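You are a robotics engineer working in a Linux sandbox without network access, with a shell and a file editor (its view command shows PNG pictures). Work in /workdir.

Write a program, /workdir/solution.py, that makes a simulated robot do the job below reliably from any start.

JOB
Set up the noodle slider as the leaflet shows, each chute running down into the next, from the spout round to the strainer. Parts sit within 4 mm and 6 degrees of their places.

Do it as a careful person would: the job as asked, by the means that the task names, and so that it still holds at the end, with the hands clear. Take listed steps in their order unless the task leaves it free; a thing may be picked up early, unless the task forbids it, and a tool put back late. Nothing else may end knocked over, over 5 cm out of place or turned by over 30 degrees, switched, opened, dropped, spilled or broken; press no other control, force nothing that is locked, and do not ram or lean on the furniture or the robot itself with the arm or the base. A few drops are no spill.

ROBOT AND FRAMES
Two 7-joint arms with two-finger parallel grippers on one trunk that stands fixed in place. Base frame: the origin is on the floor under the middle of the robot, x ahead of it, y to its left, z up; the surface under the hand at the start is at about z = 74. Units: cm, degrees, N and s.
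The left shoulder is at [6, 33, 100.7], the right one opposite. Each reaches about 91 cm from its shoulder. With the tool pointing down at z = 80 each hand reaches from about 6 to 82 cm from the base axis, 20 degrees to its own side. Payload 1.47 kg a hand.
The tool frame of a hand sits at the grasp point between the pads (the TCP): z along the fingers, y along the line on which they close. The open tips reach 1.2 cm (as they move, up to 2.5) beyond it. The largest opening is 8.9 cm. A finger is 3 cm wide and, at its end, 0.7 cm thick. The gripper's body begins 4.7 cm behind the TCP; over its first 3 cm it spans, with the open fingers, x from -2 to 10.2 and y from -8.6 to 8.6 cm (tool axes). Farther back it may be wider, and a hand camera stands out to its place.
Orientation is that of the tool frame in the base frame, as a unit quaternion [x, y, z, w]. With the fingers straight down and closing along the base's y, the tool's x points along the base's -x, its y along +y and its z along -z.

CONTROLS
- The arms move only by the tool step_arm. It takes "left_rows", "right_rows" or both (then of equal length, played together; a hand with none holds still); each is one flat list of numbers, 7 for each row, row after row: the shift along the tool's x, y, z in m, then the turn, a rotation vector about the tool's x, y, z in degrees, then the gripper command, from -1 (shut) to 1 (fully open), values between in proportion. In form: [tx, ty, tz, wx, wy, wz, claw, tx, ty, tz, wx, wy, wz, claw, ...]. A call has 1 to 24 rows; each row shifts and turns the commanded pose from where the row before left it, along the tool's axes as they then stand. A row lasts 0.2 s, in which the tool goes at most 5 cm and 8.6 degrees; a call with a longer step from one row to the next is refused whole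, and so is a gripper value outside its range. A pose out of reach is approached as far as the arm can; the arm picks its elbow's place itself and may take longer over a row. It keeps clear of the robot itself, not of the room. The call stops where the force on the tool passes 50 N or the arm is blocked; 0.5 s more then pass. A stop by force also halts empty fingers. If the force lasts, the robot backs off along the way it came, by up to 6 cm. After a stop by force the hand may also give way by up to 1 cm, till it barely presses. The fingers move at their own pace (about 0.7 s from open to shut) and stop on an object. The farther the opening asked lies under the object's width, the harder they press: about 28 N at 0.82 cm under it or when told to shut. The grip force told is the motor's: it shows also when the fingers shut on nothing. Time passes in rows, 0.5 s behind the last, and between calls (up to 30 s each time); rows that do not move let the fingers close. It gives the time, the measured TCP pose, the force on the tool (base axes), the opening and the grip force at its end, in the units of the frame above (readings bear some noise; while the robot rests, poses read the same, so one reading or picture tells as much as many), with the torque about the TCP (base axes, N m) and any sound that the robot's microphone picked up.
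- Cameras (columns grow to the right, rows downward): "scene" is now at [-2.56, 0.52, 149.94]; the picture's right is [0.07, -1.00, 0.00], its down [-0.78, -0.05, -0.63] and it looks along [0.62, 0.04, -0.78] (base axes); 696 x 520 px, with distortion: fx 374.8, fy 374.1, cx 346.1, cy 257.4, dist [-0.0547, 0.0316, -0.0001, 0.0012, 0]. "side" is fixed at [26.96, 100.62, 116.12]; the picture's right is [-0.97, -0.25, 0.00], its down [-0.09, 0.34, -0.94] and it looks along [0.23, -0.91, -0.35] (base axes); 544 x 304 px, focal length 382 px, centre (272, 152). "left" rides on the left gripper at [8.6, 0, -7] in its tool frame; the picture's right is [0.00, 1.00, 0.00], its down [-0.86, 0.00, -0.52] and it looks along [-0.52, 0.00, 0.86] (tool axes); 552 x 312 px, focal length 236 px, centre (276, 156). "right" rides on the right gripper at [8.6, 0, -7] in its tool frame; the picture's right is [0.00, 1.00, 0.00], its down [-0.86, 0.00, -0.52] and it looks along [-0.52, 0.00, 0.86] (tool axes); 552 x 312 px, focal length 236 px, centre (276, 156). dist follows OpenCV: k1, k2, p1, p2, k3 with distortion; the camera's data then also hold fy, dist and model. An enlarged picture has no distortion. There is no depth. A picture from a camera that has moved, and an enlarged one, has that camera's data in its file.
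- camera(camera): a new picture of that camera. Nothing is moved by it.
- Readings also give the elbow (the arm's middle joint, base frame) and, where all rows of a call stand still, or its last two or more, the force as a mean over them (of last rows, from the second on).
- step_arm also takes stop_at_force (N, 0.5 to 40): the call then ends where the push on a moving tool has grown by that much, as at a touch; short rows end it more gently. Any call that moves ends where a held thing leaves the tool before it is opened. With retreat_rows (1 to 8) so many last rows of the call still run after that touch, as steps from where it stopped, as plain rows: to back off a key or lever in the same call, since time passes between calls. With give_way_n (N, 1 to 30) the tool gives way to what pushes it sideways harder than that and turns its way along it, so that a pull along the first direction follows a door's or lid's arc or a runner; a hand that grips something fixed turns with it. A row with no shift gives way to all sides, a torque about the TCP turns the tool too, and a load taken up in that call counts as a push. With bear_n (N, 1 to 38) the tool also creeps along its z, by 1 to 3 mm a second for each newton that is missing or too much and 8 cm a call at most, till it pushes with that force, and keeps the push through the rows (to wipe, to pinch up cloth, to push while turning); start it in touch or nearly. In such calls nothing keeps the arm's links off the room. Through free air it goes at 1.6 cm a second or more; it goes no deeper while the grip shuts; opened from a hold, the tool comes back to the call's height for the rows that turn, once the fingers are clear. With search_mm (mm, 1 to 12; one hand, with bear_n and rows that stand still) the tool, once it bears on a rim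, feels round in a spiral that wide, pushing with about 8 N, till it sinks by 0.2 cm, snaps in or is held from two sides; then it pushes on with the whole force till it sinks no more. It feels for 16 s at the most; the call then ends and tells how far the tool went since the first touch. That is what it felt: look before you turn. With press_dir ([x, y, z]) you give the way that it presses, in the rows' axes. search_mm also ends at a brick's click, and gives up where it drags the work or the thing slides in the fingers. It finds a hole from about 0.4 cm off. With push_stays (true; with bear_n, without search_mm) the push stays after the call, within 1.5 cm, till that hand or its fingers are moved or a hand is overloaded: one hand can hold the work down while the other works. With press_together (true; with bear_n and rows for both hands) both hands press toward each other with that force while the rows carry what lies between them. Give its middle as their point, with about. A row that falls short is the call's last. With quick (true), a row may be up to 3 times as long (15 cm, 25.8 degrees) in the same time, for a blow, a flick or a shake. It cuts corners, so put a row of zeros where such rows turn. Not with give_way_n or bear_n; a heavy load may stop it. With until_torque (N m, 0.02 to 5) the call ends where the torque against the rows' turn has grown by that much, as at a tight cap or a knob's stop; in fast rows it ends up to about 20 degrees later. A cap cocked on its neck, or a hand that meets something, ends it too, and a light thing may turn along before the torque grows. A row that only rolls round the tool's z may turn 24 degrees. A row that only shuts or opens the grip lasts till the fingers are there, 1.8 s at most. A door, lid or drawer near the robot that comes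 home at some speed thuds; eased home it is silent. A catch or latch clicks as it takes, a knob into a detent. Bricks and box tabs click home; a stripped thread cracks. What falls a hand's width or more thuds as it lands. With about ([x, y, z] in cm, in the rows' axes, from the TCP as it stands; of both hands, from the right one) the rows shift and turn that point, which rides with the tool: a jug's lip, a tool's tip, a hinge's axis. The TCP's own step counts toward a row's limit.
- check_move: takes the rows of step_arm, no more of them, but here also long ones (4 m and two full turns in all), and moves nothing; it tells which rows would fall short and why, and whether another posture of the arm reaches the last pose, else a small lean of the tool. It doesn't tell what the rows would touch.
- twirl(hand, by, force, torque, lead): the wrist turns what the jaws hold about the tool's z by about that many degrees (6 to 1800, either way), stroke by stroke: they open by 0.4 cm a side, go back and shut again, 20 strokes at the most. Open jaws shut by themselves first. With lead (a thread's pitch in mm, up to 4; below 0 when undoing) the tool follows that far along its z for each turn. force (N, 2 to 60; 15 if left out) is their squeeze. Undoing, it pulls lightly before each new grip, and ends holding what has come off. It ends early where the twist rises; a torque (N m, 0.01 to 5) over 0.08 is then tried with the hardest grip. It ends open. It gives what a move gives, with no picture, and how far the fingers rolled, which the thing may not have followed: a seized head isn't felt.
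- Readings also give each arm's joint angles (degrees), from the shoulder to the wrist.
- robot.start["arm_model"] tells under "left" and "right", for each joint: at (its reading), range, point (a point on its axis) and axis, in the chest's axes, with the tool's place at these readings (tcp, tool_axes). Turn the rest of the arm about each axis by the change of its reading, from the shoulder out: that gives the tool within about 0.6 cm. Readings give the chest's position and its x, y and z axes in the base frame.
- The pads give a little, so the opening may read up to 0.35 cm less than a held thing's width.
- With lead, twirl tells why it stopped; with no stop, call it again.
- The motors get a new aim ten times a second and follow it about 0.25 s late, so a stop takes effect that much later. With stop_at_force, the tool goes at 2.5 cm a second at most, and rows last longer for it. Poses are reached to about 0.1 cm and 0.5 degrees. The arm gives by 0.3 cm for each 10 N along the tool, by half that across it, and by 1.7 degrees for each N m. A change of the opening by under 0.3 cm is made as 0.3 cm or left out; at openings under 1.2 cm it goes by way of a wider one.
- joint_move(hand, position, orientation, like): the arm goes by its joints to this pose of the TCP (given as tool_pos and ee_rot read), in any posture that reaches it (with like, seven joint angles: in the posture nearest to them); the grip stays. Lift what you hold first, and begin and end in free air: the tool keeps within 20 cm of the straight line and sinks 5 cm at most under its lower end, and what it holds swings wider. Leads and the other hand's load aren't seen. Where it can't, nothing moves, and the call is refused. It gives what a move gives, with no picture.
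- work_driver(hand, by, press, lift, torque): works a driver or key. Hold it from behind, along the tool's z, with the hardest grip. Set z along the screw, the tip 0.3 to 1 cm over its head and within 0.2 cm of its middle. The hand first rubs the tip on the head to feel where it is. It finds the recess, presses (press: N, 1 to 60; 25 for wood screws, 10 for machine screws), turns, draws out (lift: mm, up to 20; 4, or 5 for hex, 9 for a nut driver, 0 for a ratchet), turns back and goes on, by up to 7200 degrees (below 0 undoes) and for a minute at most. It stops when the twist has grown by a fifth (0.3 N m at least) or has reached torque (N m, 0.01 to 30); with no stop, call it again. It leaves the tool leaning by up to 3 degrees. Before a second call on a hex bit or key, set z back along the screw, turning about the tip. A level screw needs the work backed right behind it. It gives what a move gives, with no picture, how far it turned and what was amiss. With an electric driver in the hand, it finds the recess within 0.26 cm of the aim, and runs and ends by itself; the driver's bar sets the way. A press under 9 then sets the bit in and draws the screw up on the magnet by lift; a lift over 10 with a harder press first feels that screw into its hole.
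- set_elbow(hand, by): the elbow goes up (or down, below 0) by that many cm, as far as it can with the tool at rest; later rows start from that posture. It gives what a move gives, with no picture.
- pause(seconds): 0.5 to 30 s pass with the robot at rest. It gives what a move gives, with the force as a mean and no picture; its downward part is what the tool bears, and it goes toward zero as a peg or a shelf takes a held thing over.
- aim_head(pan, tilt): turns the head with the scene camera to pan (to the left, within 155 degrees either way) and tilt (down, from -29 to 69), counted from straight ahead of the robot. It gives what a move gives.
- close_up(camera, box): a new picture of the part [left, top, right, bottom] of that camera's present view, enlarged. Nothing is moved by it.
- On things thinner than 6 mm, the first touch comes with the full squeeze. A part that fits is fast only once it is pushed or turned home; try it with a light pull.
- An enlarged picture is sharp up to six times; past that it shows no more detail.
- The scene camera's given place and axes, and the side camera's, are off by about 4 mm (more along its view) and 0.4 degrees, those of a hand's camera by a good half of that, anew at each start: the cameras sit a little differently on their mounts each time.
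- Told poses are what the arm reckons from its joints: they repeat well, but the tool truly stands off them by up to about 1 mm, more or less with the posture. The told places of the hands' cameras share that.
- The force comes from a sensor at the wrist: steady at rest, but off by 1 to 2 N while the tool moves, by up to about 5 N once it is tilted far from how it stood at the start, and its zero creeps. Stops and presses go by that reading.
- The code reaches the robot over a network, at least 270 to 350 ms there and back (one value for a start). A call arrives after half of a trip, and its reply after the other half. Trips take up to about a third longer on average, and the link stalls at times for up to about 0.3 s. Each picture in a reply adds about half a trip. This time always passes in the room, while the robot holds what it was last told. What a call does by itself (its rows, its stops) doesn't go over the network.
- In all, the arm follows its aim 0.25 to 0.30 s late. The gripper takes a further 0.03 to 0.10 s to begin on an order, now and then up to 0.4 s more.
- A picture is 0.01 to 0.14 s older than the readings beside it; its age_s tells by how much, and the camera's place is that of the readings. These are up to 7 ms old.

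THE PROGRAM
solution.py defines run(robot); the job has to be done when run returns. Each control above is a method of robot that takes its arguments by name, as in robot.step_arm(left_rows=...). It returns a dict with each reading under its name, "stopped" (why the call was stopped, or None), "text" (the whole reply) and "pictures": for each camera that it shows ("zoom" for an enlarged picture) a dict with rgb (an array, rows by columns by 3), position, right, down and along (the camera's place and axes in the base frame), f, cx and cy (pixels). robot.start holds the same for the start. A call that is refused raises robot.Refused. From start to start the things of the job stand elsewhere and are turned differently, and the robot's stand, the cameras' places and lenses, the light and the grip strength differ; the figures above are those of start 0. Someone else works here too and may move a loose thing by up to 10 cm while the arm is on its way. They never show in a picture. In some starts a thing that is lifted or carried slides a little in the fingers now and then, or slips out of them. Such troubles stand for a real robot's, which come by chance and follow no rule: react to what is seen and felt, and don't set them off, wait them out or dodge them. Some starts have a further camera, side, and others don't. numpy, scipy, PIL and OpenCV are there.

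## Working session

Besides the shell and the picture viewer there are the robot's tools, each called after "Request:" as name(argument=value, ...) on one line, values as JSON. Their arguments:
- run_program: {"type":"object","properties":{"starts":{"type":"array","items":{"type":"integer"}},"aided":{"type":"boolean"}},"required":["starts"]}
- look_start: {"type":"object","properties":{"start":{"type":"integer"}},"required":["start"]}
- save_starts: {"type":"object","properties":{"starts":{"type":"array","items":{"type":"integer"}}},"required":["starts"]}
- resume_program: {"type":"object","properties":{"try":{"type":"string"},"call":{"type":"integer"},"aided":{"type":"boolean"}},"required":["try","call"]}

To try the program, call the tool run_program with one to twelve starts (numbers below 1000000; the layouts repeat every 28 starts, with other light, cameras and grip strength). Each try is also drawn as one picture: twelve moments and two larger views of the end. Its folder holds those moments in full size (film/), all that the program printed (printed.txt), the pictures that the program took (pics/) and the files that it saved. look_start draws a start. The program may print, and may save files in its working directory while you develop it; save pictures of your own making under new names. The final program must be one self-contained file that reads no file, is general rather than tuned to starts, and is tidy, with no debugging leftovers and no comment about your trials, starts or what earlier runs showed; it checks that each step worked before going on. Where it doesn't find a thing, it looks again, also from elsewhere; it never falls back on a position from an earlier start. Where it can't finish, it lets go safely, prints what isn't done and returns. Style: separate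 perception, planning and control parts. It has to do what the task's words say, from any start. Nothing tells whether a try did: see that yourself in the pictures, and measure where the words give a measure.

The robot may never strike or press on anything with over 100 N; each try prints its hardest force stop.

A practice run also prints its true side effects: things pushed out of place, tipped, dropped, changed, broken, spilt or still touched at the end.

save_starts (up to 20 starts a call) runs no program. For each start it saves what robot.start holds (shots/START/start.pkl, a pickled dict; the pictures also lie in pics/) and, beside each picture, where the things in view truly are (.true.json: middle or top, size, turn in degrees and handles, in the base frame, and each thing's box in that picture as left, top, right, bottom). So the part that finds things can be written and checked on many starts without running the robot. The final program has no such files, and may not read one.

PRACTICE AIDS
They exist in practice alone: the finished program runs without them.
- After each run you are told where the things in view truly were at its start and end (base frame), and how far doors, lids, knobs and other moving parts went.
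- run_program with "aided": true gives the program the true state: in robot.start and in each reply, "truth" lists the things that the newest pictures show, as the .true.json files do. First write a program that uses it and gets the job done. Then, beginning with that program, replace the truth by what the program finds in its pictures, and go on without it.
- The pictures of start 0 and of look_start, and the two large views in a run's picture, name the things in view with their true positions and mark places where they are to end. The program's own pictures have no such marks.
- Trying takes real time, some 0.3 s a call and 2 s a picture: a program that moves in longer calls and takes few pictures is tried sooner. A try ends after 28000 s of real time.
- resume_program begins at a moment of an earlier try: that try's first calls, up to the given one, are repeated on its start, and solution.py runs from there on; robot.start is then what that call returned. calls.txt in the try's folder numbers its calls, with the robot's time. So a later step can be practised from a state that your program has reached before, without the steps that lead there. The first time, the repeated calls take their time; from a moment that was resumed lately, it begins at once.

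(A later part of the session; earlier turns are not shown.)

```bash
cd /workdir && cat src/60_job.py
```

```text
# ------------------------------------------------------------------- the job

HEAD_PANS, HEAD_TILT = (3.0, 18.0, -14.0), 52.0
ATTEMPTS = 8


def is_parked(arm):
    return distance_between(arm.pose, PARKING[arm.side]) < 2


class Job:
    def __init__(self, robot):
        self.link = Link(robot)
        self.arms = {side: Arm(self.link, side) for side in SHOULDERS}
        self.eyes = Eyes(self.link, self.arms)
        self.scene = Scene(leaflet_steps())
        self.calibrated = False
        self.plan = None                  # under way
        self.failed = []                  # the reaches of plans that were broken off
        self.setbacks = Counter()         # by step

    # Getting about

    def partner(self, arm):
        return next(other for other in self.arms.values() if other is not arm)

    def obstacles(self, arm=None, but=None):
        """All that stands about but one thing and, for an arm, the other arm with what that holds."""
        bodies, level = [thing.body for thing in self.scene.placed(but)], self.scene.table
        if arm:
            other = self.partner(arm)
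            bodies += [*limb_bodies(other.side, other.pose), (HAND_SHAPE, other.pose)]
            bodies += other.bodies[:1] if other.thing is but else other.bodies
        return Obstacles(bodies, min(level, but.kind.shape.bottom(but.pose)) if but else level)

    def route(self, arm, goal):
        way = arm.side, arm.pose, goal, arm.load, self.obstacles(arm)
        route = plan_route(*way) or plan_route(*way, caution=0.3)
        if route is None:
            raise Trouble(f"the {arm.side} hand has no clear way")
        return route

    def travel(self, arm, goal):
        if all(map(is_parked, self.arms.values())):
            # Taken by the joints, the long sweep doesn't roll the upper arm.
            with suppress(Trouble):
                arm.jump(high_over(arm.side, goal[:3, 3]))
        arm.move(*self.route(arm, goal))
        arm.raise_elbow()

    def park(self, arm):
        if not is_parked(arm):
            arm.raise_elbow()
            arm.move(*self.route(arm, PARKING[arm.side]))
            if arm.twisted:
                arm.jump(PARKING[arm.side])

    # Looking

    def scene_views(self):
        middle = np.array([50, 0, TABLE + 3]) if self.scene.base.pose is None else self.scene.base.centre
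        return [self.eyes.view("scene")] + [self.eyes.view_of("scene", middle + (3, y, 0), 25) for y in (-32, 5, 38)]

    def survey(self):
        """Looks over the table with the hands out of the way, and with the head turned too if something is lost."""
        for arm in self.arms.values():
            self.park(arm)
        for pan in HEAD_PANS:
            self.link.call("aim_head", pan=pan, tilt=HEAD_TILT)
            self.scene.update(self.scene_views())
            if not any(thing.lost and not thing.astray for thing in (self.scene.base, *self.scene.parts)):
                break
        if self.scene.base.lost:
            raise Trouble("the base is nowhere to be seen")

    def search(self, part):
        """Looks for a lost part with the hands: where the head sees something like it, where it was, and then all over.
        A mounted one may only be hidden by a part that fell on it; it is then judged anew once that is gone."""
        self.link.call("aim_head", pan=HEAD_PANS[0], tilt=HEAD_TILT)
        scene, head_views = self.scene, self.scene_views()[1:]
        if part.step in scene.undone():
            scene.review(part, head_views)
        last = scene.base.centre if part.pose is None else part.centre
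        lookouts = [np.r_[scene.base.centre[:2] + (x, y), scene.table] for x in (-10, 14) for y in (-48, -24, 0, 24, 48)]
        lookouts.sort(key=lambda point: np.linalg.norm(point - last))
        visited = []
        for point in scene.traces_of(part, head_views) + [last] + lookouts:
            if part.lost and all(np.linalg.norm(point - other) > 8 for other in visited):
                visited.append(point)
                if views := self.views_round(point):
                    scene.locate(part, views)
        if part.step in scene.undone() and scene.covered(part):
            part.lost = False
        for arm in self.arms.values():
            self.park(arm)

    def views_round(self, point):
        """Views of the point from three sides, by the hand that gets at it best."""
        obstacles, sides = self.obstacles(), sorted(SHOULDERS, key=lambda side: np.linalg.norm(point - SHOULDERS[side]))
        options = [(side, plan_viewpoints(side, point, distance, 3, obstacles)) for distance in (30, 38) for side in sides]
        side, tools = max(options, key=lambda option: len(option[1]))
        arm, views = self.arms[side], []
        self.park(self.partner(arm))
        arm.opening = FULL_OPENING
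        for tool in tools:
            with suppress(Trouble):
                self.travel(arm, tool)
                views.append(self.eyes.view(side))
        return views

    def calibrate(self):
        """Finds the errors of the cameras' mounts and colours, and the table's height, from views of the base."""
        base, poses = self.scene.base, []
        others = self.scene.bodies(base)
        for side, arm in self.arms.items():
            views, fits = [], []
            for tool in plan_viewpoints(side, base.centre, 31, 4, self.obstacles()):
                self.travel(arm, tool)
                view = self.eyes.view(side)
                fit = fit_pose([view], BASE.shape, base.pose, (0.7, 0.7, 0.5, 0.6, 0.6, 1), others)
                if fit.quality > 0.6:
                    views.append(view)
                    fits.append(fit)
            if len(fits) < 2:
                raise Trouble("the base doesn't show well")
            poses.append(self.eyes.calibrate(side, views, fits, upright(base.pose), (1, 1, 0.15, 0.03, 0.03, 2), (0.3, 0.3)))
            self.park(arm)
        self.scene.rebase(upright(np.mean(poses, axis=0)))
        self.eyes.view("scene")
        view = self.eyes.view_of("scene", base.centre, 15)
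        fit = fit_pose([view], BASE.shape, base.pose, (0.8, 0.8, 0.8, 0.6, 0.6, 1), others)
        if fit.quality > 0.6:
            self.eyes.calibrate("scene", [view], [fit], base.pose, np.full(6, 0.01), (0.5, 0.45))
        self.calibrated = True

    def measure(self, arm, thing, guesses, spread):
        return self.scene.measure(thing, self.eyes.views_of(arm.side, thing.kind, guesses[0]), guesses, spread)

    def measure_hold(self, arm):
        """Sees how the held part sits in the fingers; tells whether it showed."""
        views = self.eyes.views_of(arm.side, arm.thing.kind, arm.pose @ arm.hold)
        hold = self.scene.measure_hold(arm.thing.kind, views, self.eyes.tool_in(arm.side, views[0]), arm.hold)
        if hold is not None:
            arm.hold = hold
        arm.thing.pose = arm.pose @ arm.hold
        return hold is not None

    def measure_seat(self, step, setting):
        """Looks at the step's seat from two sides, with the empty hand turned as it will set the part in."""
        arm, carrier = self.arms[setting.side], self.scene.carrier_of(step)
        seat = apply(self.scene.place_of(step), (0, 0, step.kind.entry / 2))
        corners = apply(carrier.pose, carrier.kind.shape.corners)
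        landmarks = corners[np.linalg.norm(corners - seat, axis=1) < 3.8]
        nearby = [thing.body for thing in self.scene.placed() if np.linalg.norm(thing.centre - seat) < 22]
        arm.opening, views = 1.5, []
        glances = plan_glances(arm.side, setting.above, arm.opening, landmarks, self.obstacles(), nearby)
        for tool in sorted(glances, key=lambda tool: distance_between(tool, arm.pose)):
            self.travel(arm, tool)
            views.append(self.eyes.view_of(arm.side, seat, 4.5))
        if not self.scene.measure_seat(step, views, seat):
            raise Trouble(f"the seat for the {step.name} isn't where it should be")

    # Choosing how

    def bias(self, reach):
        """Reaches like those that failed cost more, and so do changes to the plan that is under way."""
        cost = 0.5 * sum(map(reach.resembles, self.failed))
        if self.plan:
            planned = self.plan.taking if isinstance(reach, Taking) else self.plan.setting
            cost += angle_between(reach.tool, planned.tool) / 60 + 3 * (reach.side != planned.side)
        return cost

    def planner(self, part, step):
        return Planner(self.scene, part, self.scene.base.pose @ step.place, self.obstacles(but=part), self.bias)

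    def make_plan(self, parts, step):
        """Plans for the first of the parts that one hand can bring to the step's place, or else two."""
        planners = [self.planner(part, step) for part in parts]
        for way, planner in itertools.product((Planner.direct, Planner.by_handover), planners):
            if plan := way(planner):
                self.plan = plan
                return plan
        for part in parts:
            part.lost = True
        raise Trouble("no grasp takes the part to its place")

    # Moving parts

    def approach(self, taking, revise):
        """Brings the hand before the part and looks at it from there, till revise() gives a taking from about there."""
        thing = taking.thing
        for look in range(5):
            arm, hover = self.arms[taking.side], taking.tool @ shift(z=-HOVER)
            if not thing.held_by:
                self.park(self.partner(arm))
            arm.opening = taking.room[1]
            if look and distance_between(hover, arm.pose) < 2 and angle_between(hover, arm.pose) < 12:
                arm.move(hover)
                return taking
            self.travel(arm, hover)
            spread = (0.35, 0.35, 0.12, 0.3, 0.3, 10) if thing.stands else (0.4, 0.4, 0.4, 3, 3, 10)
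            if not self.measure(arm, thing, [thing.pose] if look or thing.held_by else thing.kind.alike(thing.pose), spread):
                raise Trouble(f"the {thing.name} isn't where it should be")
            taking = revise()
        raise Trouble(f"the {thing.name} doesn't stay in its place")

    def take(self, taking, revise):
        """Grips the part and gives the arm that holds it."""
        taking = self.approach(taking, revise)
        arm, thing = self.arms[taking.side], taking.thing
        spread = (0.2, 0.2, 0.1, 0.3, 0.3, 2) if thing.stands else (0.2, 0.2, 0.2, 1.5, 1.5, 3)
        if arm.feel(taking.tool, force=6, pace=0.5):
            if distance_between(arm.pose, taking.tool) > 0.5:
                raise Trouble(f"the fingers met something before the {thing.name}")
            arm.slide(-0.2 * arm.pose[:3, 2], pace=0.2)
        elif self.measure(arm, thing, [thing.pose], spread):
            if distance_between(arm.pose, thing.pose @ taking.grasp.pose) > 0.08:
                arm.move(thing.pose @ taking.grasp.pose)
        elif thing.stands:
            raise Trouble(f"the {thing.name} is no longer between the fingers")
        arm.grip(thing, taking.grasp.width)
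        thing.lost = False
        return arm

    def hand_over(self, giver, step):
        """Passes the held part to the other hand, in a grasp with which that can set it in."""
        thing, taker = giver.thing, self.partner(giver)
        self.measure_hold(giver)
        handover = self.planner(thing, step).handover(giver.side, Grasp(invert(giver.hold), giver.girth))
        if handover is None:
            raise Trouble(f"the {taker.side} hand can't take over the {thing.name}")
        self.plan.setting = handover.setting
        self.travel(giver, handover.pose @ invert(giver.hold))
        self.measure_hold(giver)

        def taking():
            reach = Taking(taker.side, thing, handover.grasp, thing.pose @ handover.grasp.pose, self.obstacles(taker, thing))
            if reach.cost == np.inf:
                raise Trouble(f"the {taker.side} hand has no room at the {thing.name}")
            return reach

        self.take(taking(), taking)
        self.let_go(giver)
        self.park(giver)
        return taker

    def set_in(self, arm, goal):
        """Brings the held part to the goal, from straight above; where it doesn't go in, it feels round."""
        kind, name = arm.thing.kind, arm.thing.name
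        self.measure_hold(arm)
        self.travel(arm, shift(z=LIFT) @ goal @ invert(arm.hold))
        searches = {twist: SeatSearch(kind, goal) for twist in kind.twists}
        for number, twist in enumerate((0, *(6 * kind.twists)[:6])):
            if not self.measure_hold(arm) and number > 1:
                raise Trouble(f"the {name} doesn't show well in the fingers")
            tool = goal @ turn(Z, twist) @ invert(arm.hold)
            if self.obstacles().least_gap(arm.side, [tool], Load(arm.width)) < 0.01:
                raise Trouble(f"the fingers have no room to set the {name} in")
            if arm.insert(tool, searches[twist], 6 if number else 1):
                self.measure_hold(arm)
                if arm.thing.pose[2, 3] < goal[2, 3] + 0.5 and tilt_of(invert(goal) @ arm.thing.pose) < 3.5:
                    return
                arm.slide((kind.entry + 1.0) * Z, pace=0.4)
        raise Trouble(f"the {name} doesn't go in")

    def let_go(self, arm):
        """Opens the fingers as far as there is room, draws the hand back and gives the thing that it held."""
        thing, obstacles = arm.part_with(), self.obstacles(arm)
        gaps = {spare: min(obstacles.hand_gap(arm.pose, arm.width + spare), 0.3) for spare in (1.6, 1.0, 0.6, 0.4)}
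        arm.set_opening(arm.width + (max(gaps, key=gaps.get) if any(gaps.values()) else min(gaps)))
        arm.move(arm.pose @ shift(z=-2.5), arm.pose @ shift(z=-HOVER), pace=1.2)
        return thing

    def mount(self, step):
        parts = rank_parts(self.scene, step)
        if not parts:
            self.setbacks[step] += 2
            raise Trouble("the part is nowhere to be seen")
        part = self.make_plan(parts, step).taking.thing
        self.measure_seat(step, self.plan.setting)
        arm = self.take(self.plan.taking, lambda: self.make_plan([part], step).taking)
        arm.move(shift(z=LIFT) @ arm.pose, pace=0.8)
        if arm.side != self.plan.setting.side:
            arm = self.hand_over(arm, step)
        goal = part.kind.nearest(self.scene.place_of(step), self.plan.setting.tool @ arm.hold)
        self.set_in(arm, goal)
        if tilt_of(step.sags[0]) > 1:
            # Eased most of the way into its sag, it doesn't tip over with a jolt.
            arm.move(poses_between(arm.side, arm.pose, part.pose @ step.sags[0] @ invert(arm.hold), [0.8])[0], pace=0.2)
        self.let_go(arm)
        if not self.measure(arm, part, [goal @ sag for sag in step.sags], (0.25, 0.25, 0.3, 1.5, 1.5, 3)):
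            raise Trouble(f"the {part.name} doesn't show in its place")
        if not self.scene.sits_right(step, part.pose):
            part.lost = part.astray = True
            raise Trouble(f"the {part.name} doesn't sit right")
        part.pose, part.step, part.astray = part.kind.nearest(part.pose, self.scene.base.pose @ step.place), step, False

    # Setbacks

    def back_off(self, arm):
        """Frees an empty hand from what it was at, and parks it."""
        if not is_parked(arm):
            if arm.opening < arm.width + 0.2:
                arm.set_opening(arm.width + 1.0)
            if self.obstacles(arm).least_gap(arm.side, [arm.pose], arm.load) < 2:
                arm.slide(-4 * arm.pose[:3, 2], pace=1.2)
            self.park(arm)

    def put_down(self, arm):
        """Leaves the held part in a resting place or, failing that, on whatever is under the hand."""
        thing = arm.thing
        arm.slide(LIFT * Z, pace=0.8)
        self.measure_hold(arm)
        grasp, obstacles = Grasp(invert(arm.hold), arm.girth), self.obstacles(arm)
        places = (place for place in resting_places(self.scene, thing, arm.origin)
                  if any(s.side == arm.side and s.cost < np.inf for s in Setting.options(thing, place, [grasp], obstacles)))
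        for place in itertools.islice(places, 2):
            with suppress(Trouble):
                self.set_in(arm, place)
                self.let_go(arm)
            if arm.thing is None:
                return
        arm.feel(shift(z=self.scene.table - 2 - thing.kind.shape.bottom(arm.pose @ arm.hold)) @ arm.pose, force=4, pace=0.5)
        self.let_go(arm)
        thing.lost = thing.astray = True

    def recover(self):
        """Ends whatever was under way, with both hands empty and parked."""
        for arm in sorted(self.arms.values(), key=lambda arm: arm.thing is not None):
            with suppress(Trouble):
                if arm.thing:
                    self.put_down(arm)
            with suppress(Trouble):
                if arm.thing is None:
                    self.back_off(arm)

    # From start to end

    def prepare(self):
        for arm in self.arms.values():
            arm.slide(max(107 - arm.pose[2, 3], 0) * Z, pace=3)
            arm.jump(PARKING[arm.side])
        self.survey()
        self.calibrate()

    def assemble(self):
        """Takes the steps in their order, looking over the table before each and after the last."""
        step = self.scene.steps[0]
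        for _ in range(3 * len(self.scene.steps) + ATTEMPTS):
            self.plan = None
            try:
                if not self.calibrated:
                    self.prepare()
                self.survey()
                for part in sorted(self.scene.parts, key=lambda part: part.step is not None):
                    if part.lost:
                        self.search(part)
                if not self.scene.undone():
                    return
                step = self.scene.undone()[0]
                self.mount(step)
            except Trouble as trouble:
                print(f"At the {step.name}: {trouble}.")
                self.setbacks[step] += 1
                self.failed += [self.plan.taking, self.plan.setting] if self.plan else []
                for part in self.scene.parts:
                    part.astray |= part.lost and self.setbacks[step] > 1
                self.recover()
                if self.setbacks[step] >= ATTEMPTS:
                    return


def run(robot):
    job = Job(robot)
    job.assemble()
    job.recover()
    undone = ", ".join(step.name for step in job.scene.undone())
    print(f"Not done: {undone}." if undone else "The noodle slider is set up.")
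```

```bash
cd /workdir && cat src/50_control.py src/25_parts.py
```

```text
# ------------------------------------------------------------------- control


class Trouble(Exception):
    """A step did not go as planned."""


class Link:
    """The robot's controls and its newest readings."""

    def __init__(self, robot):
        self.robot, self.readings = robot, dict(robot.start)

    def call(self, control, **arguments):
        try:
            reply = getattr(self.robot, control)(**arguments)
        except self.robot.Refused as refusal:
            raise Trouble(f"{control} was refused: {refusal}") from refusal
        self.readings.update(reply)
        return reply

    def tool_pose(self, side):
        return make_pose(self.readings[f"{side}_tool_pos"], Rotation.from_quat(self.readings[f"{side}_ee_rot"]).as_matrix())


class Arm:
    def __init__(self, link, side):
        self.link, self.side = link, side
        self.opening = FULL_OPENING       # as last asked for
        self.thing = None                 # what it holds
        self.hold = None                  # that thing's pose in the tool frame,
        self.girth = None                 # its width between the pads,
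        self.origin = None                # and where it lay, unless it came from the other hand

    @property
    def pose(self):
        return self.link.tool_pose(self.side)

    @property
    def width(self):
        return self.link.readings[f"{self.side}_grip_width"]

    @property
    def wrench(self):
        return np.array([self.link.readings[f"{self.side}_{name}"] for name in ("contact_force", "moment")])

    @property
    def upward_force(self):
        return self.wrench[0, 2]

    @property
    def twisted(self):
        """Whether the upper arm has drifted into a roll, which in time drives the shoulder's joints to their limits."""
        return abs(self.link.readings[f"{self.side}_joint angles"][2]) > 12

    @property
    def load(self):
        return Load(self.girth, self.thing.kind.shape, self.hold) if self.thing else Load(max(self.opening, self.width))

    @property
    def bodies(self):
        """Its fingers and what they hold."""
        held = [(self.thing.kind.shape, self.pose @ self.hold)] if self.thing else []
        return [(finger_shape(round(self.width, 1)), self.pose), *held]

    def grip(self, thing, girth):
        self.set_opening(0)
        if abs(self.width - girth) > 0.5:
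            raise Trouble(f"the fingers didn't shut on the {thing.name}")
        self.thing, self.hold, self.girth = thing, invert(self.pose) @ thing.pose, girth
        self.origin, thing.held_by = None if thing.held_by else thing.pose, self

    def part_with(self):
        """Notes that this hand no longer holds its thing, and gives that."""
        thing, self.thing = self.thing, None
        if thing.held_by is self:
            thing.pose, thing.held_by = self.pose @ self.hold, None
        return thing

    def play(self, poses, **options):
        """Leads the tool through the poses, one to a row; tells why it stopped, or None."""
        claw = 2 * self.opening / FULL_OPENING - 1
        for chunk in np.array_split(np.array(poses), -(-len(poses) // 24)):
            steps = [invert(a) @ b for a, b in zip([self.pose, *chunk], chunk)]
            rows = [float(value) for step in steps for value in (*step[:3, 3] / 100, *rotation_vector(step), claw)]
            stopped = self.link.call("step_arm", **{f"{self.side}_rows": rows}, **options)["stopped"]
            if self.thing and ("left the tool" in str(stopped) or self.width < self.girth - 0.7):
                thing = self.part_with()
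                thing.pose = shift(z=TABLE - thing.kind.shape.bottom(thing.pose)) @ thing.pose
                thing.lost = thing.astray = True
                raise Trouble(f"the {thing.name} slipped out of the fingers")
            if stopped:
                return stopped
            if distance_between(self.pose, chunk[-1]) > 1.2 or angle_between(self.pose, chunk[-1]) > 3:
                return "it fell short"
        return None

    def move(self, *waypoints, pace=3.6):
        """Goes through free air, easing in and out of each waypoint; pace is the longest row."""
        poses = []
        for start, goal in zip((self.pose, *waypoints), waypoints):
            length, angle = sweep_between(self.side, start, goal)
            count = int(np.pi / 2 * max(length / pace, angle / 6.0)) + 1
            poses += list(poses_between(self.side, start, goal, (1 - np.cos(np.linspace(0, np.pi, count + 1)[1:])) / 2))
        stopped = self.play(poses)
        if stopped:
            raise Trouble(f"the {self.side} arm stopped: {stopped}")

    def slide(self, offset, pace, **options):
        """Shifts the tool without turning it, then rests so that the force reads true."""
        count = int(np.linalg.norm(offset) / pace) + 1
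        shares = [*np.linspace(0, 1, count + 1)[1:], 1, 1]
        return self.play([shift(*share * np.asarray(offset)) @ self.pose for share in shares], **options)

    def lower_into(self, tool):
        """Lowers the tool into this pose, exactly as far as the held part's foot goes. The arm rounds steps under a
        millimetre or half a degree, so each shift goes together with a step up or down, and the least turns are left out."""
        foot = self.hold[:3, 3]
        for rise in (0.3, 0) * 3:
            turned = tool if angle_between(self.pose, tool) > 0.3 else self.pose
            goal = shift(*apply(tool, foot) + rise * Z - apply(turned, foot)) @ turned
            self.play([*poses_between(self.side, self.pose, goal, [0.5]), goal, goal, goal])
            miss = apply(tool, foot) - apply(self.pose, foot)
            if rise == 0 and np.linalg.norm(miss[:2]) < 0.5 * self.thing.kind.play and angle_between(self.pose, tool) < 0.3:
                return

    def poke(self, tool, most_unloaded):
        """Lowers the tool towards this pose in short steps, minding the force. It pushes the held part home if that goes
        in, and else comes back up. Gives the height at which it was borne, 0 for home, and how far off its axis."""
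        entry, foot = self.thing.kind.entry, self.hold[:3, 3]
        self.lower_into(shift(z=entry + 0.45) @ tool)
        idle, unloaded, sunk = self.wrench, min(self.upward_force, most_unloaded), 0
        while sunk < entry + 1.4:
            step = 0.25 if sunk else 0.45
            self.slide(-step * Z, pace=0.15)
            sunk += step
            height, push = apply(self.pose, foot)[2] - apply(tool, foot)[2], self.upward_force - unloaded
            entered = height < 0.62 * entry
            if push > (10 if entered else self.thing.kind.nudge):
                break
        (force, moment), lever = self.wrench - idle, self.pose[:3, :3] @ foot
        touch = (lever[2] * force + np.cross(Z, 100 * moment)) / max(force[2], 2) - lever
        home = entered and push > 3 and height < 0.35
        self.slide((max(0.04 * push, 0.12) if home else sunk + 0.3) * Z, pace=0.4)
        return 0 if home else height + 0.02 * push, touch[:2]

    def insert(self, tool, search, tries):
        """Tries the held part round where this tool pose puts it, as long as it comes down on the seat's rim;
        tells whether it went home."""
        entry = self.thing.kind.entry
        if self.feel(shift(z=entry + 0.9) @ tool, force=5, pace=0.5):
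            self.slide(1.0 * Z, pace=0.5)
            return False
        self.slide(0 * Z, pace=1)
        most_unloaded = self.upward_force + 1.5
        for _ in range(tries):
            aim = search.aim()
            height, touch = self.poke(shift(*aim) @ tool, most_unloaded)
            if height == 0 or abs(height - entry) > 0.5:
                break
            search.note_miss(aim, touch)
        return height == 0

    def feel(self, goal, force, pace):
        """Goes straight towards the goal; tells whether a touch ended the move."""
        count = int(max(distance_between(self.pose, goal) / pace, angle_between(self.pose, goal) / 2)) + 1
        poses = poses_between(self.side, self.pose, goal, np.linspace(0, 1, count + 1)[1:])
        return self.play(poses, stop_at_force=force) is not None

    def set_opening(self, opening):
        self.opening = min(opening, FULL_OPENING)
        self.play([self.pose] * 2)

    def raise_elbow(self):
        """Brings the elbow back up to where the planner counts on it, if it has drifted off."""
        elbow = self.link.readings[f"{self.side}_elbow"]
        highest = postures(self.side, self.pose).links[0, 0]
        if np.linalg.norm(highest - elbow) > 10:
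            self.link.call("set_elbow", hand=self.side, by=float(max(highest[2] - elbow[2], 0) + 1))

    def jump(self, goal):
        """Goes by the joints, into the posture that the planner counts on."""
        self.link.call("joint_move", hand=self.side, position=goal[:3, 3].tolist(),
                       orientation=Rotation.from_matrix(goal[:3, :3]).as_quat().tolist(),
                       like=postures(self.side, goal).joints[0].tolist())


# ---------------------------------------------------------- grasps and steps

DOWN = make_pose(rotation=np.diag([-1.0, 1.0, -1.0]))
LEANS = (0, 12, -12, 24, -24, 36, -36, 48, -48)


@dataclass(eq=False)
class Grasp:
    pose: np.ndarray      # the tool in the part's frame
    width: float          # of the part between the pads
    cost: float = 0.0
    family: tuple = None  # the same for grasps that differ only by a symmetry of the part


def grasps_at(point, width, depth, headings, period=360, leans=LEANS, cost=0.0):
    """Grasps from above whose finger tips pass the point by depth, leaning about the closing line.
    A lean towards the camera's side costs extra, since the part is then seen edge-on."""
    back = shift(z=depth - finger_reach(width))
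    return [Grasp(shift(*point) @ turn(Z, yaw) @ turn(Y, lean) @ DOWN @ back, width,
                  cost + (lean < -15) + (lean < -30), (point, yaw % period, lean)) for yaw in headings for lean in leans]


def pinches_in(frames, width, depth, cost=0.0):
    """Grasps that come down a frame's z and close along its y; the fingers' foremost corner passes its origin by depth."""
    backs = {lean: shift(z=depth - finger_reach(width) - 1.55 * abs(np.sin(np.radians(lean)))) for lean in (0, 15, -15, 30, -30)}
    poses = [(turn(Z, yaw) @ turn(Y, lean) @ DOWN @ back, lean) for yaw in (0, 180) for lean, back in backs.items()]
    return [Grasp(frame @ pose, width, cost + abs(lean) / 20) for frame in frames for pose, lean in poses]


def frames_round(z, step, roll=0):
    """Frames on the axis of a part that face out to all sides; unrolled, their x lies along the axis."""
    return [shift(z=z) @ turn(Z, yaw) @ turn(Y, 90) @ turn(Z, roll) for yaw in np.arange(0, 360, step)]


@dataclass(eq=False)
class Kind:
    shape: Shape
    turns: int = 1                                    # how often it repeats in a turn about its z
    headings: range = (0,)                            # the turns in which it is searched for
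    lookalikes: tuple = (0,)                          # turns about its middle that look much the same
    grasps: list = field(default_factory=list)        # with which it can be mounted
    pinches: list = field(default_factory=list)       # with which it can be picked up however it lies
    marks: list = field(default_factory=list)         # (point, radius): where its pose shows best
    entry: float = PEG_LENGTH                         # how high it is held up where it misses its seat
    play: float = 0.17                                # how far off it may come down and still go in
    nudge: float = 3.0                                # the push with which it is tried on its seat,
    twists: tuple = (0,)                              # and the turns in which it is tried
    credible: float = 0.5                             # the least credit at which it counts as found

    def symmetries(self):
        return [turn(Z, 360 * k / self.turns) for k in range(self.turns)]

    def nearest(self, pose, other):
        """Of the poses that are the same as this one by symmetry, the nearest to the other."""
        return min((pose @ symmetry for symmetry in self.symmetries()), key=lambda same: angle_between(same, other))

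    def alike(self, pose):
        return [self.shape.turned(pose, turn(Z, angle)) for angle in self.lookalikes]


def rod_kind(length, radius, colour, nodes=0):
    """Grasps square to the pegs are best: fingers that slip onto a skewed peg twist the rod and what it stands in."""
    holds, skews = [(1.3, 0)] if length > 7 else [(1.0, 0), (0.6, 2)], [(0, 0), (22.5, 1), (45, 4), (67.5, 1)]
    grasps, pinches, end = [], [], min(length / 7, 2)
    for (hold, cost), (skew, extra) in itertools.product(holds, skews):
        point = 0, 0, length - PEG_LENGTH - hold
        grasps += grasps_at(point, 2 * radius, hold, np.arange(skew, 360, 90), 90, cost=cost + extra)
    for z in np.linspace(end, length - end, int(length / 2.2) + 3):
        cost = abs(z / length - 0.35) * 4 + 4 * (z > length - 3.9)
        pinches += pinches_in(frames_round(z, 7.5), 2 * radius, radius - 0.42, cost)
    if length < 7:
        pinches += pinches_in(frames_round(length / 2, 15, 90), length, 0.6, 5)
    marks = [((0, 0, length - 1.5), 2.6), ((0, 0, 1.5), 2.6)] if length > 7 else [((0, 0, length / 2), 3.6)]
    shape = rod_shape(length, radius, colour, nodes)
    return Kind(shape, 4, (0,), (0, 30, 60), grasps, pinches, marks, nudge=8, twists=(0, 4, -4))


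def bowl_kind(height, colour, hold, girth):
    """It is held across its rim or, for want of room, by its wall; girth is its width a little over the waist."""
    flare = np.degrees(0.56 / (height - 0.8))
    wall = shift(0, 2.42, height) @ turn(X, -flare) @ DOWN @ shift(z=1.2 - finger_reach(0.85))
    grasps = grasps_at((0, 0, height), 5.5, hold, range(0, 360, 15), 15)
    grasps += [Grasp(turn(Z, yaw) @ wall @ turn(Z, flip), 0.85, 2.4, ("wall", flip))
               for yaw in range(0, 360, 15) for flip in (0, 180)]
    from_below = [shift(z=1.3) @ turn(Z, yaw) @ turn(Y, 180) for yaw in range(0, 180, 15)]
    pinches = (pinches_in(from_below + frames_round(1.3, 15), girth, 0.9) +
               pinches_in(frames_round(height / 2, 15, 90), height, -0.8, 3))
    return Kind(bowl_shape(height, colour), 24, (0,), (0,), grasps, pinches, [((0, 0, height / 2), 4.6)], 0.42, 0.1)


def pump_kind():
    grasps = grasps_at((0, 0, PUMP_HEIGHT - 0.8), 4.4, 0.6, range(0, 360, 90), 90)
    ends = [shift(z=2) @ turn(Z, yaw) @ turn(Y, side) for yaw in (0, 90) for side in (0, 180)]
    pinches = pinches_in(ends + frames_round(2, 90), 4.4, -0.2) + pinches_in(frames_round(2, 90, 90), 4.0, -0.2)
    marks = [((0, 0, 2.5), 4.4)]
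    return Kind(pump_shape(), 4, range(0, 90, 15), (0,), grasps, pinches, marks, RIM_HEIGHT, 0.08, twists=(0, 1, -1))


def chute_kind():
    """It is picked up across the trough from above, below or an end, by one wall, by its socket or by its closed end."""
    rims = [shift(z=CHUTE_LEVEL) @ turn(Y, CHUTE_SLOPE) @ shift(x) for x in (-5, -2.5, 2.5, 5)]
    walls = [rim @ turn(X, -11 * side) @ shift(y=1.95 * side) for rim in rims for side in (1, -1)]
    ends = [rims[k] @ shift(2.7 * end, 0, -0.8) @ turn(Y, 90 * end) for k, end in ((0, -1), (-1, 1))]
    pinches = (pinches_in(rims, 4.2, 1.5) + pinches_in([rim @ turn(Y, 180) for rim in rims], 4.14, -0.4, 1.0) +
               pinches_in(walls, 0.33, 0.4, 1.5) + pinches_in(frames_round(-0.55, 90)[1::2], 2.38, 0.1) +
               pinches_in([turn(Z, yaw) @ turn(Y, 180) for yaw in (0, 90)], 2.38, 1.15) +
               pinches_in([rims[0] @ shift(-1.8, 0, -1.02) @ turn(X, side) for side in (90, -90)], 2.05, 0.8, 1.5) +
               pinches_in(ends, 4.2, 2.5, 1.0))
    return Kind(chute_shape(), 1, range(0, 360, 15), (0, 180), grasps_at((0, 0, CHUTE_LEVEL), 4.2, 1.6, (0, 180)),
                pinches, [((-4.2, 0, 3.8), 4.6), ((4.2, 0, 2.8), 4.6)])


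def spout_kind():
    """It is picked up by its tube."""
    grasps = (grasps_at((0, 0, 1.7), 2.22, 0.9, (0, 180)) +
              grasps_at((0, 0, 2.2), 2.22, 0.5, (0, 180), leans=(24, -24, 36, -36)))
    pinches = pinches_in([shift(4.3, 0, 3.25) @ turn(X, roll) for roll in range(-100, 101, 10)], 1.42, 0.45)
    return Kind(spout_shape(), 1, range(0, 360, 15), (0, 180), grasps, pinches, [((0.6, 0, 2), 3.2), ((6.6, 0, 2), 3.2)])


BASE = Kind(base_shape(), 1, range(0, 360, 10), (0, 180))
HOLDER = Kind(holder_shape(), 2, range(0, 180, 10), credible=0.3)
LEAFLET = Kind(leaflet_shape(), 1, range(-140, -39, 5), credible=0.7)
CARTON = Kind(carton_shape(), 2, range(0, 180, 10), credible=0.4)
PILLARS = [rod_kind(length, 1.1, GREEN, k + 1) for k, length in enumerate(PILLAR_LENGTHS)]
RISER = rod_kind(RISER_LENGTH, 0.95, WHITE)
RODS = [*PILLARS, RISER]
CUP, STRAINER = bowl_kind(5.42, RED, 1.6, 4.9), bowl_kind(3.1, YELLOW, 0.75, 5.3)
PUMP, CHUTE, SPOUT = pump_kind(), chute_kind(), spout_kind()


@dataclass(eq=False)
class Thing:
    name: str
    kind: Kind
    pose: np.ndarray = None       # as last seen
    step: "Step" = None           # the step by which it is mounted
    lost: bool = True
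    astray: bool = False          # it is lost and may well have fallen over
    held_by: "Arm" = None

    @property
    def body(self):
        return self.kind.shape, self.pose

    @property
    def centre(self):
        return apply(self.pose, self.kind.shape.centre)

    @property
    def stands(self):
        return not (self.astray or self.held_by) and tilt_of(self.pose) < 3


@dataclass(eq=False)
class Step:
    name: str
    kind: Kind
    seat: np.ndarray              # the part's place on its carrier
    carrier: "Step" = None        # None stands for the base
    sags: tuple = (np.eye(4),)    # how its own weight may tip it in the play of the pegs; best the first way

    @property
    def place(self):
        """The part's place on the base."""
        return self.seat if self.carrier is None else self.carrier.place @ self.seat


def leaflet_steps():
    """Cup, strainer and pump, the pillars, the chutes from the lowest up, the riser, the spout."""
    sunk = shift(z=-PEG_LENGTH)
    pump = Step("pump", PUMP, PUMP_SEAT)
    pillars = [Step(f"{size} pillar", kind, hole @ sunk)
               for size, kind, hole in zip(("shortest", "short", "tall", "tallest"), PILLARS, PILLAR_HOLES)]
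    chutes = [Step(f"chute on the {pillar.name}", CHUTE, shift(z=length) @ sunk @ turn(Z, 180), pillar)
              for pillar, length in zip(pillars, PILLAR_LENGTHS)]
    riser = Step("riser pipe", RISER, shift(z=PUMP_HEIGHT) @ sunk, pump)
    spout = Step("spout", SPOUT, shift(z=RISER_LENGTH) @ sunk, riser,
                 tuple(shift(0.7, y, 0.08) @ turn(Y, 5) @ turn(X, -3 * y) for y in (0, 0.6, -0.6)))
    return [Step("dipping cup", CUP, CUP_SEAT), Step("strainer", STRAINER, STRAINER_SEAT), pump,
            pillars[0], *pillars[:0:-1], *chutes, riser, spout]
```

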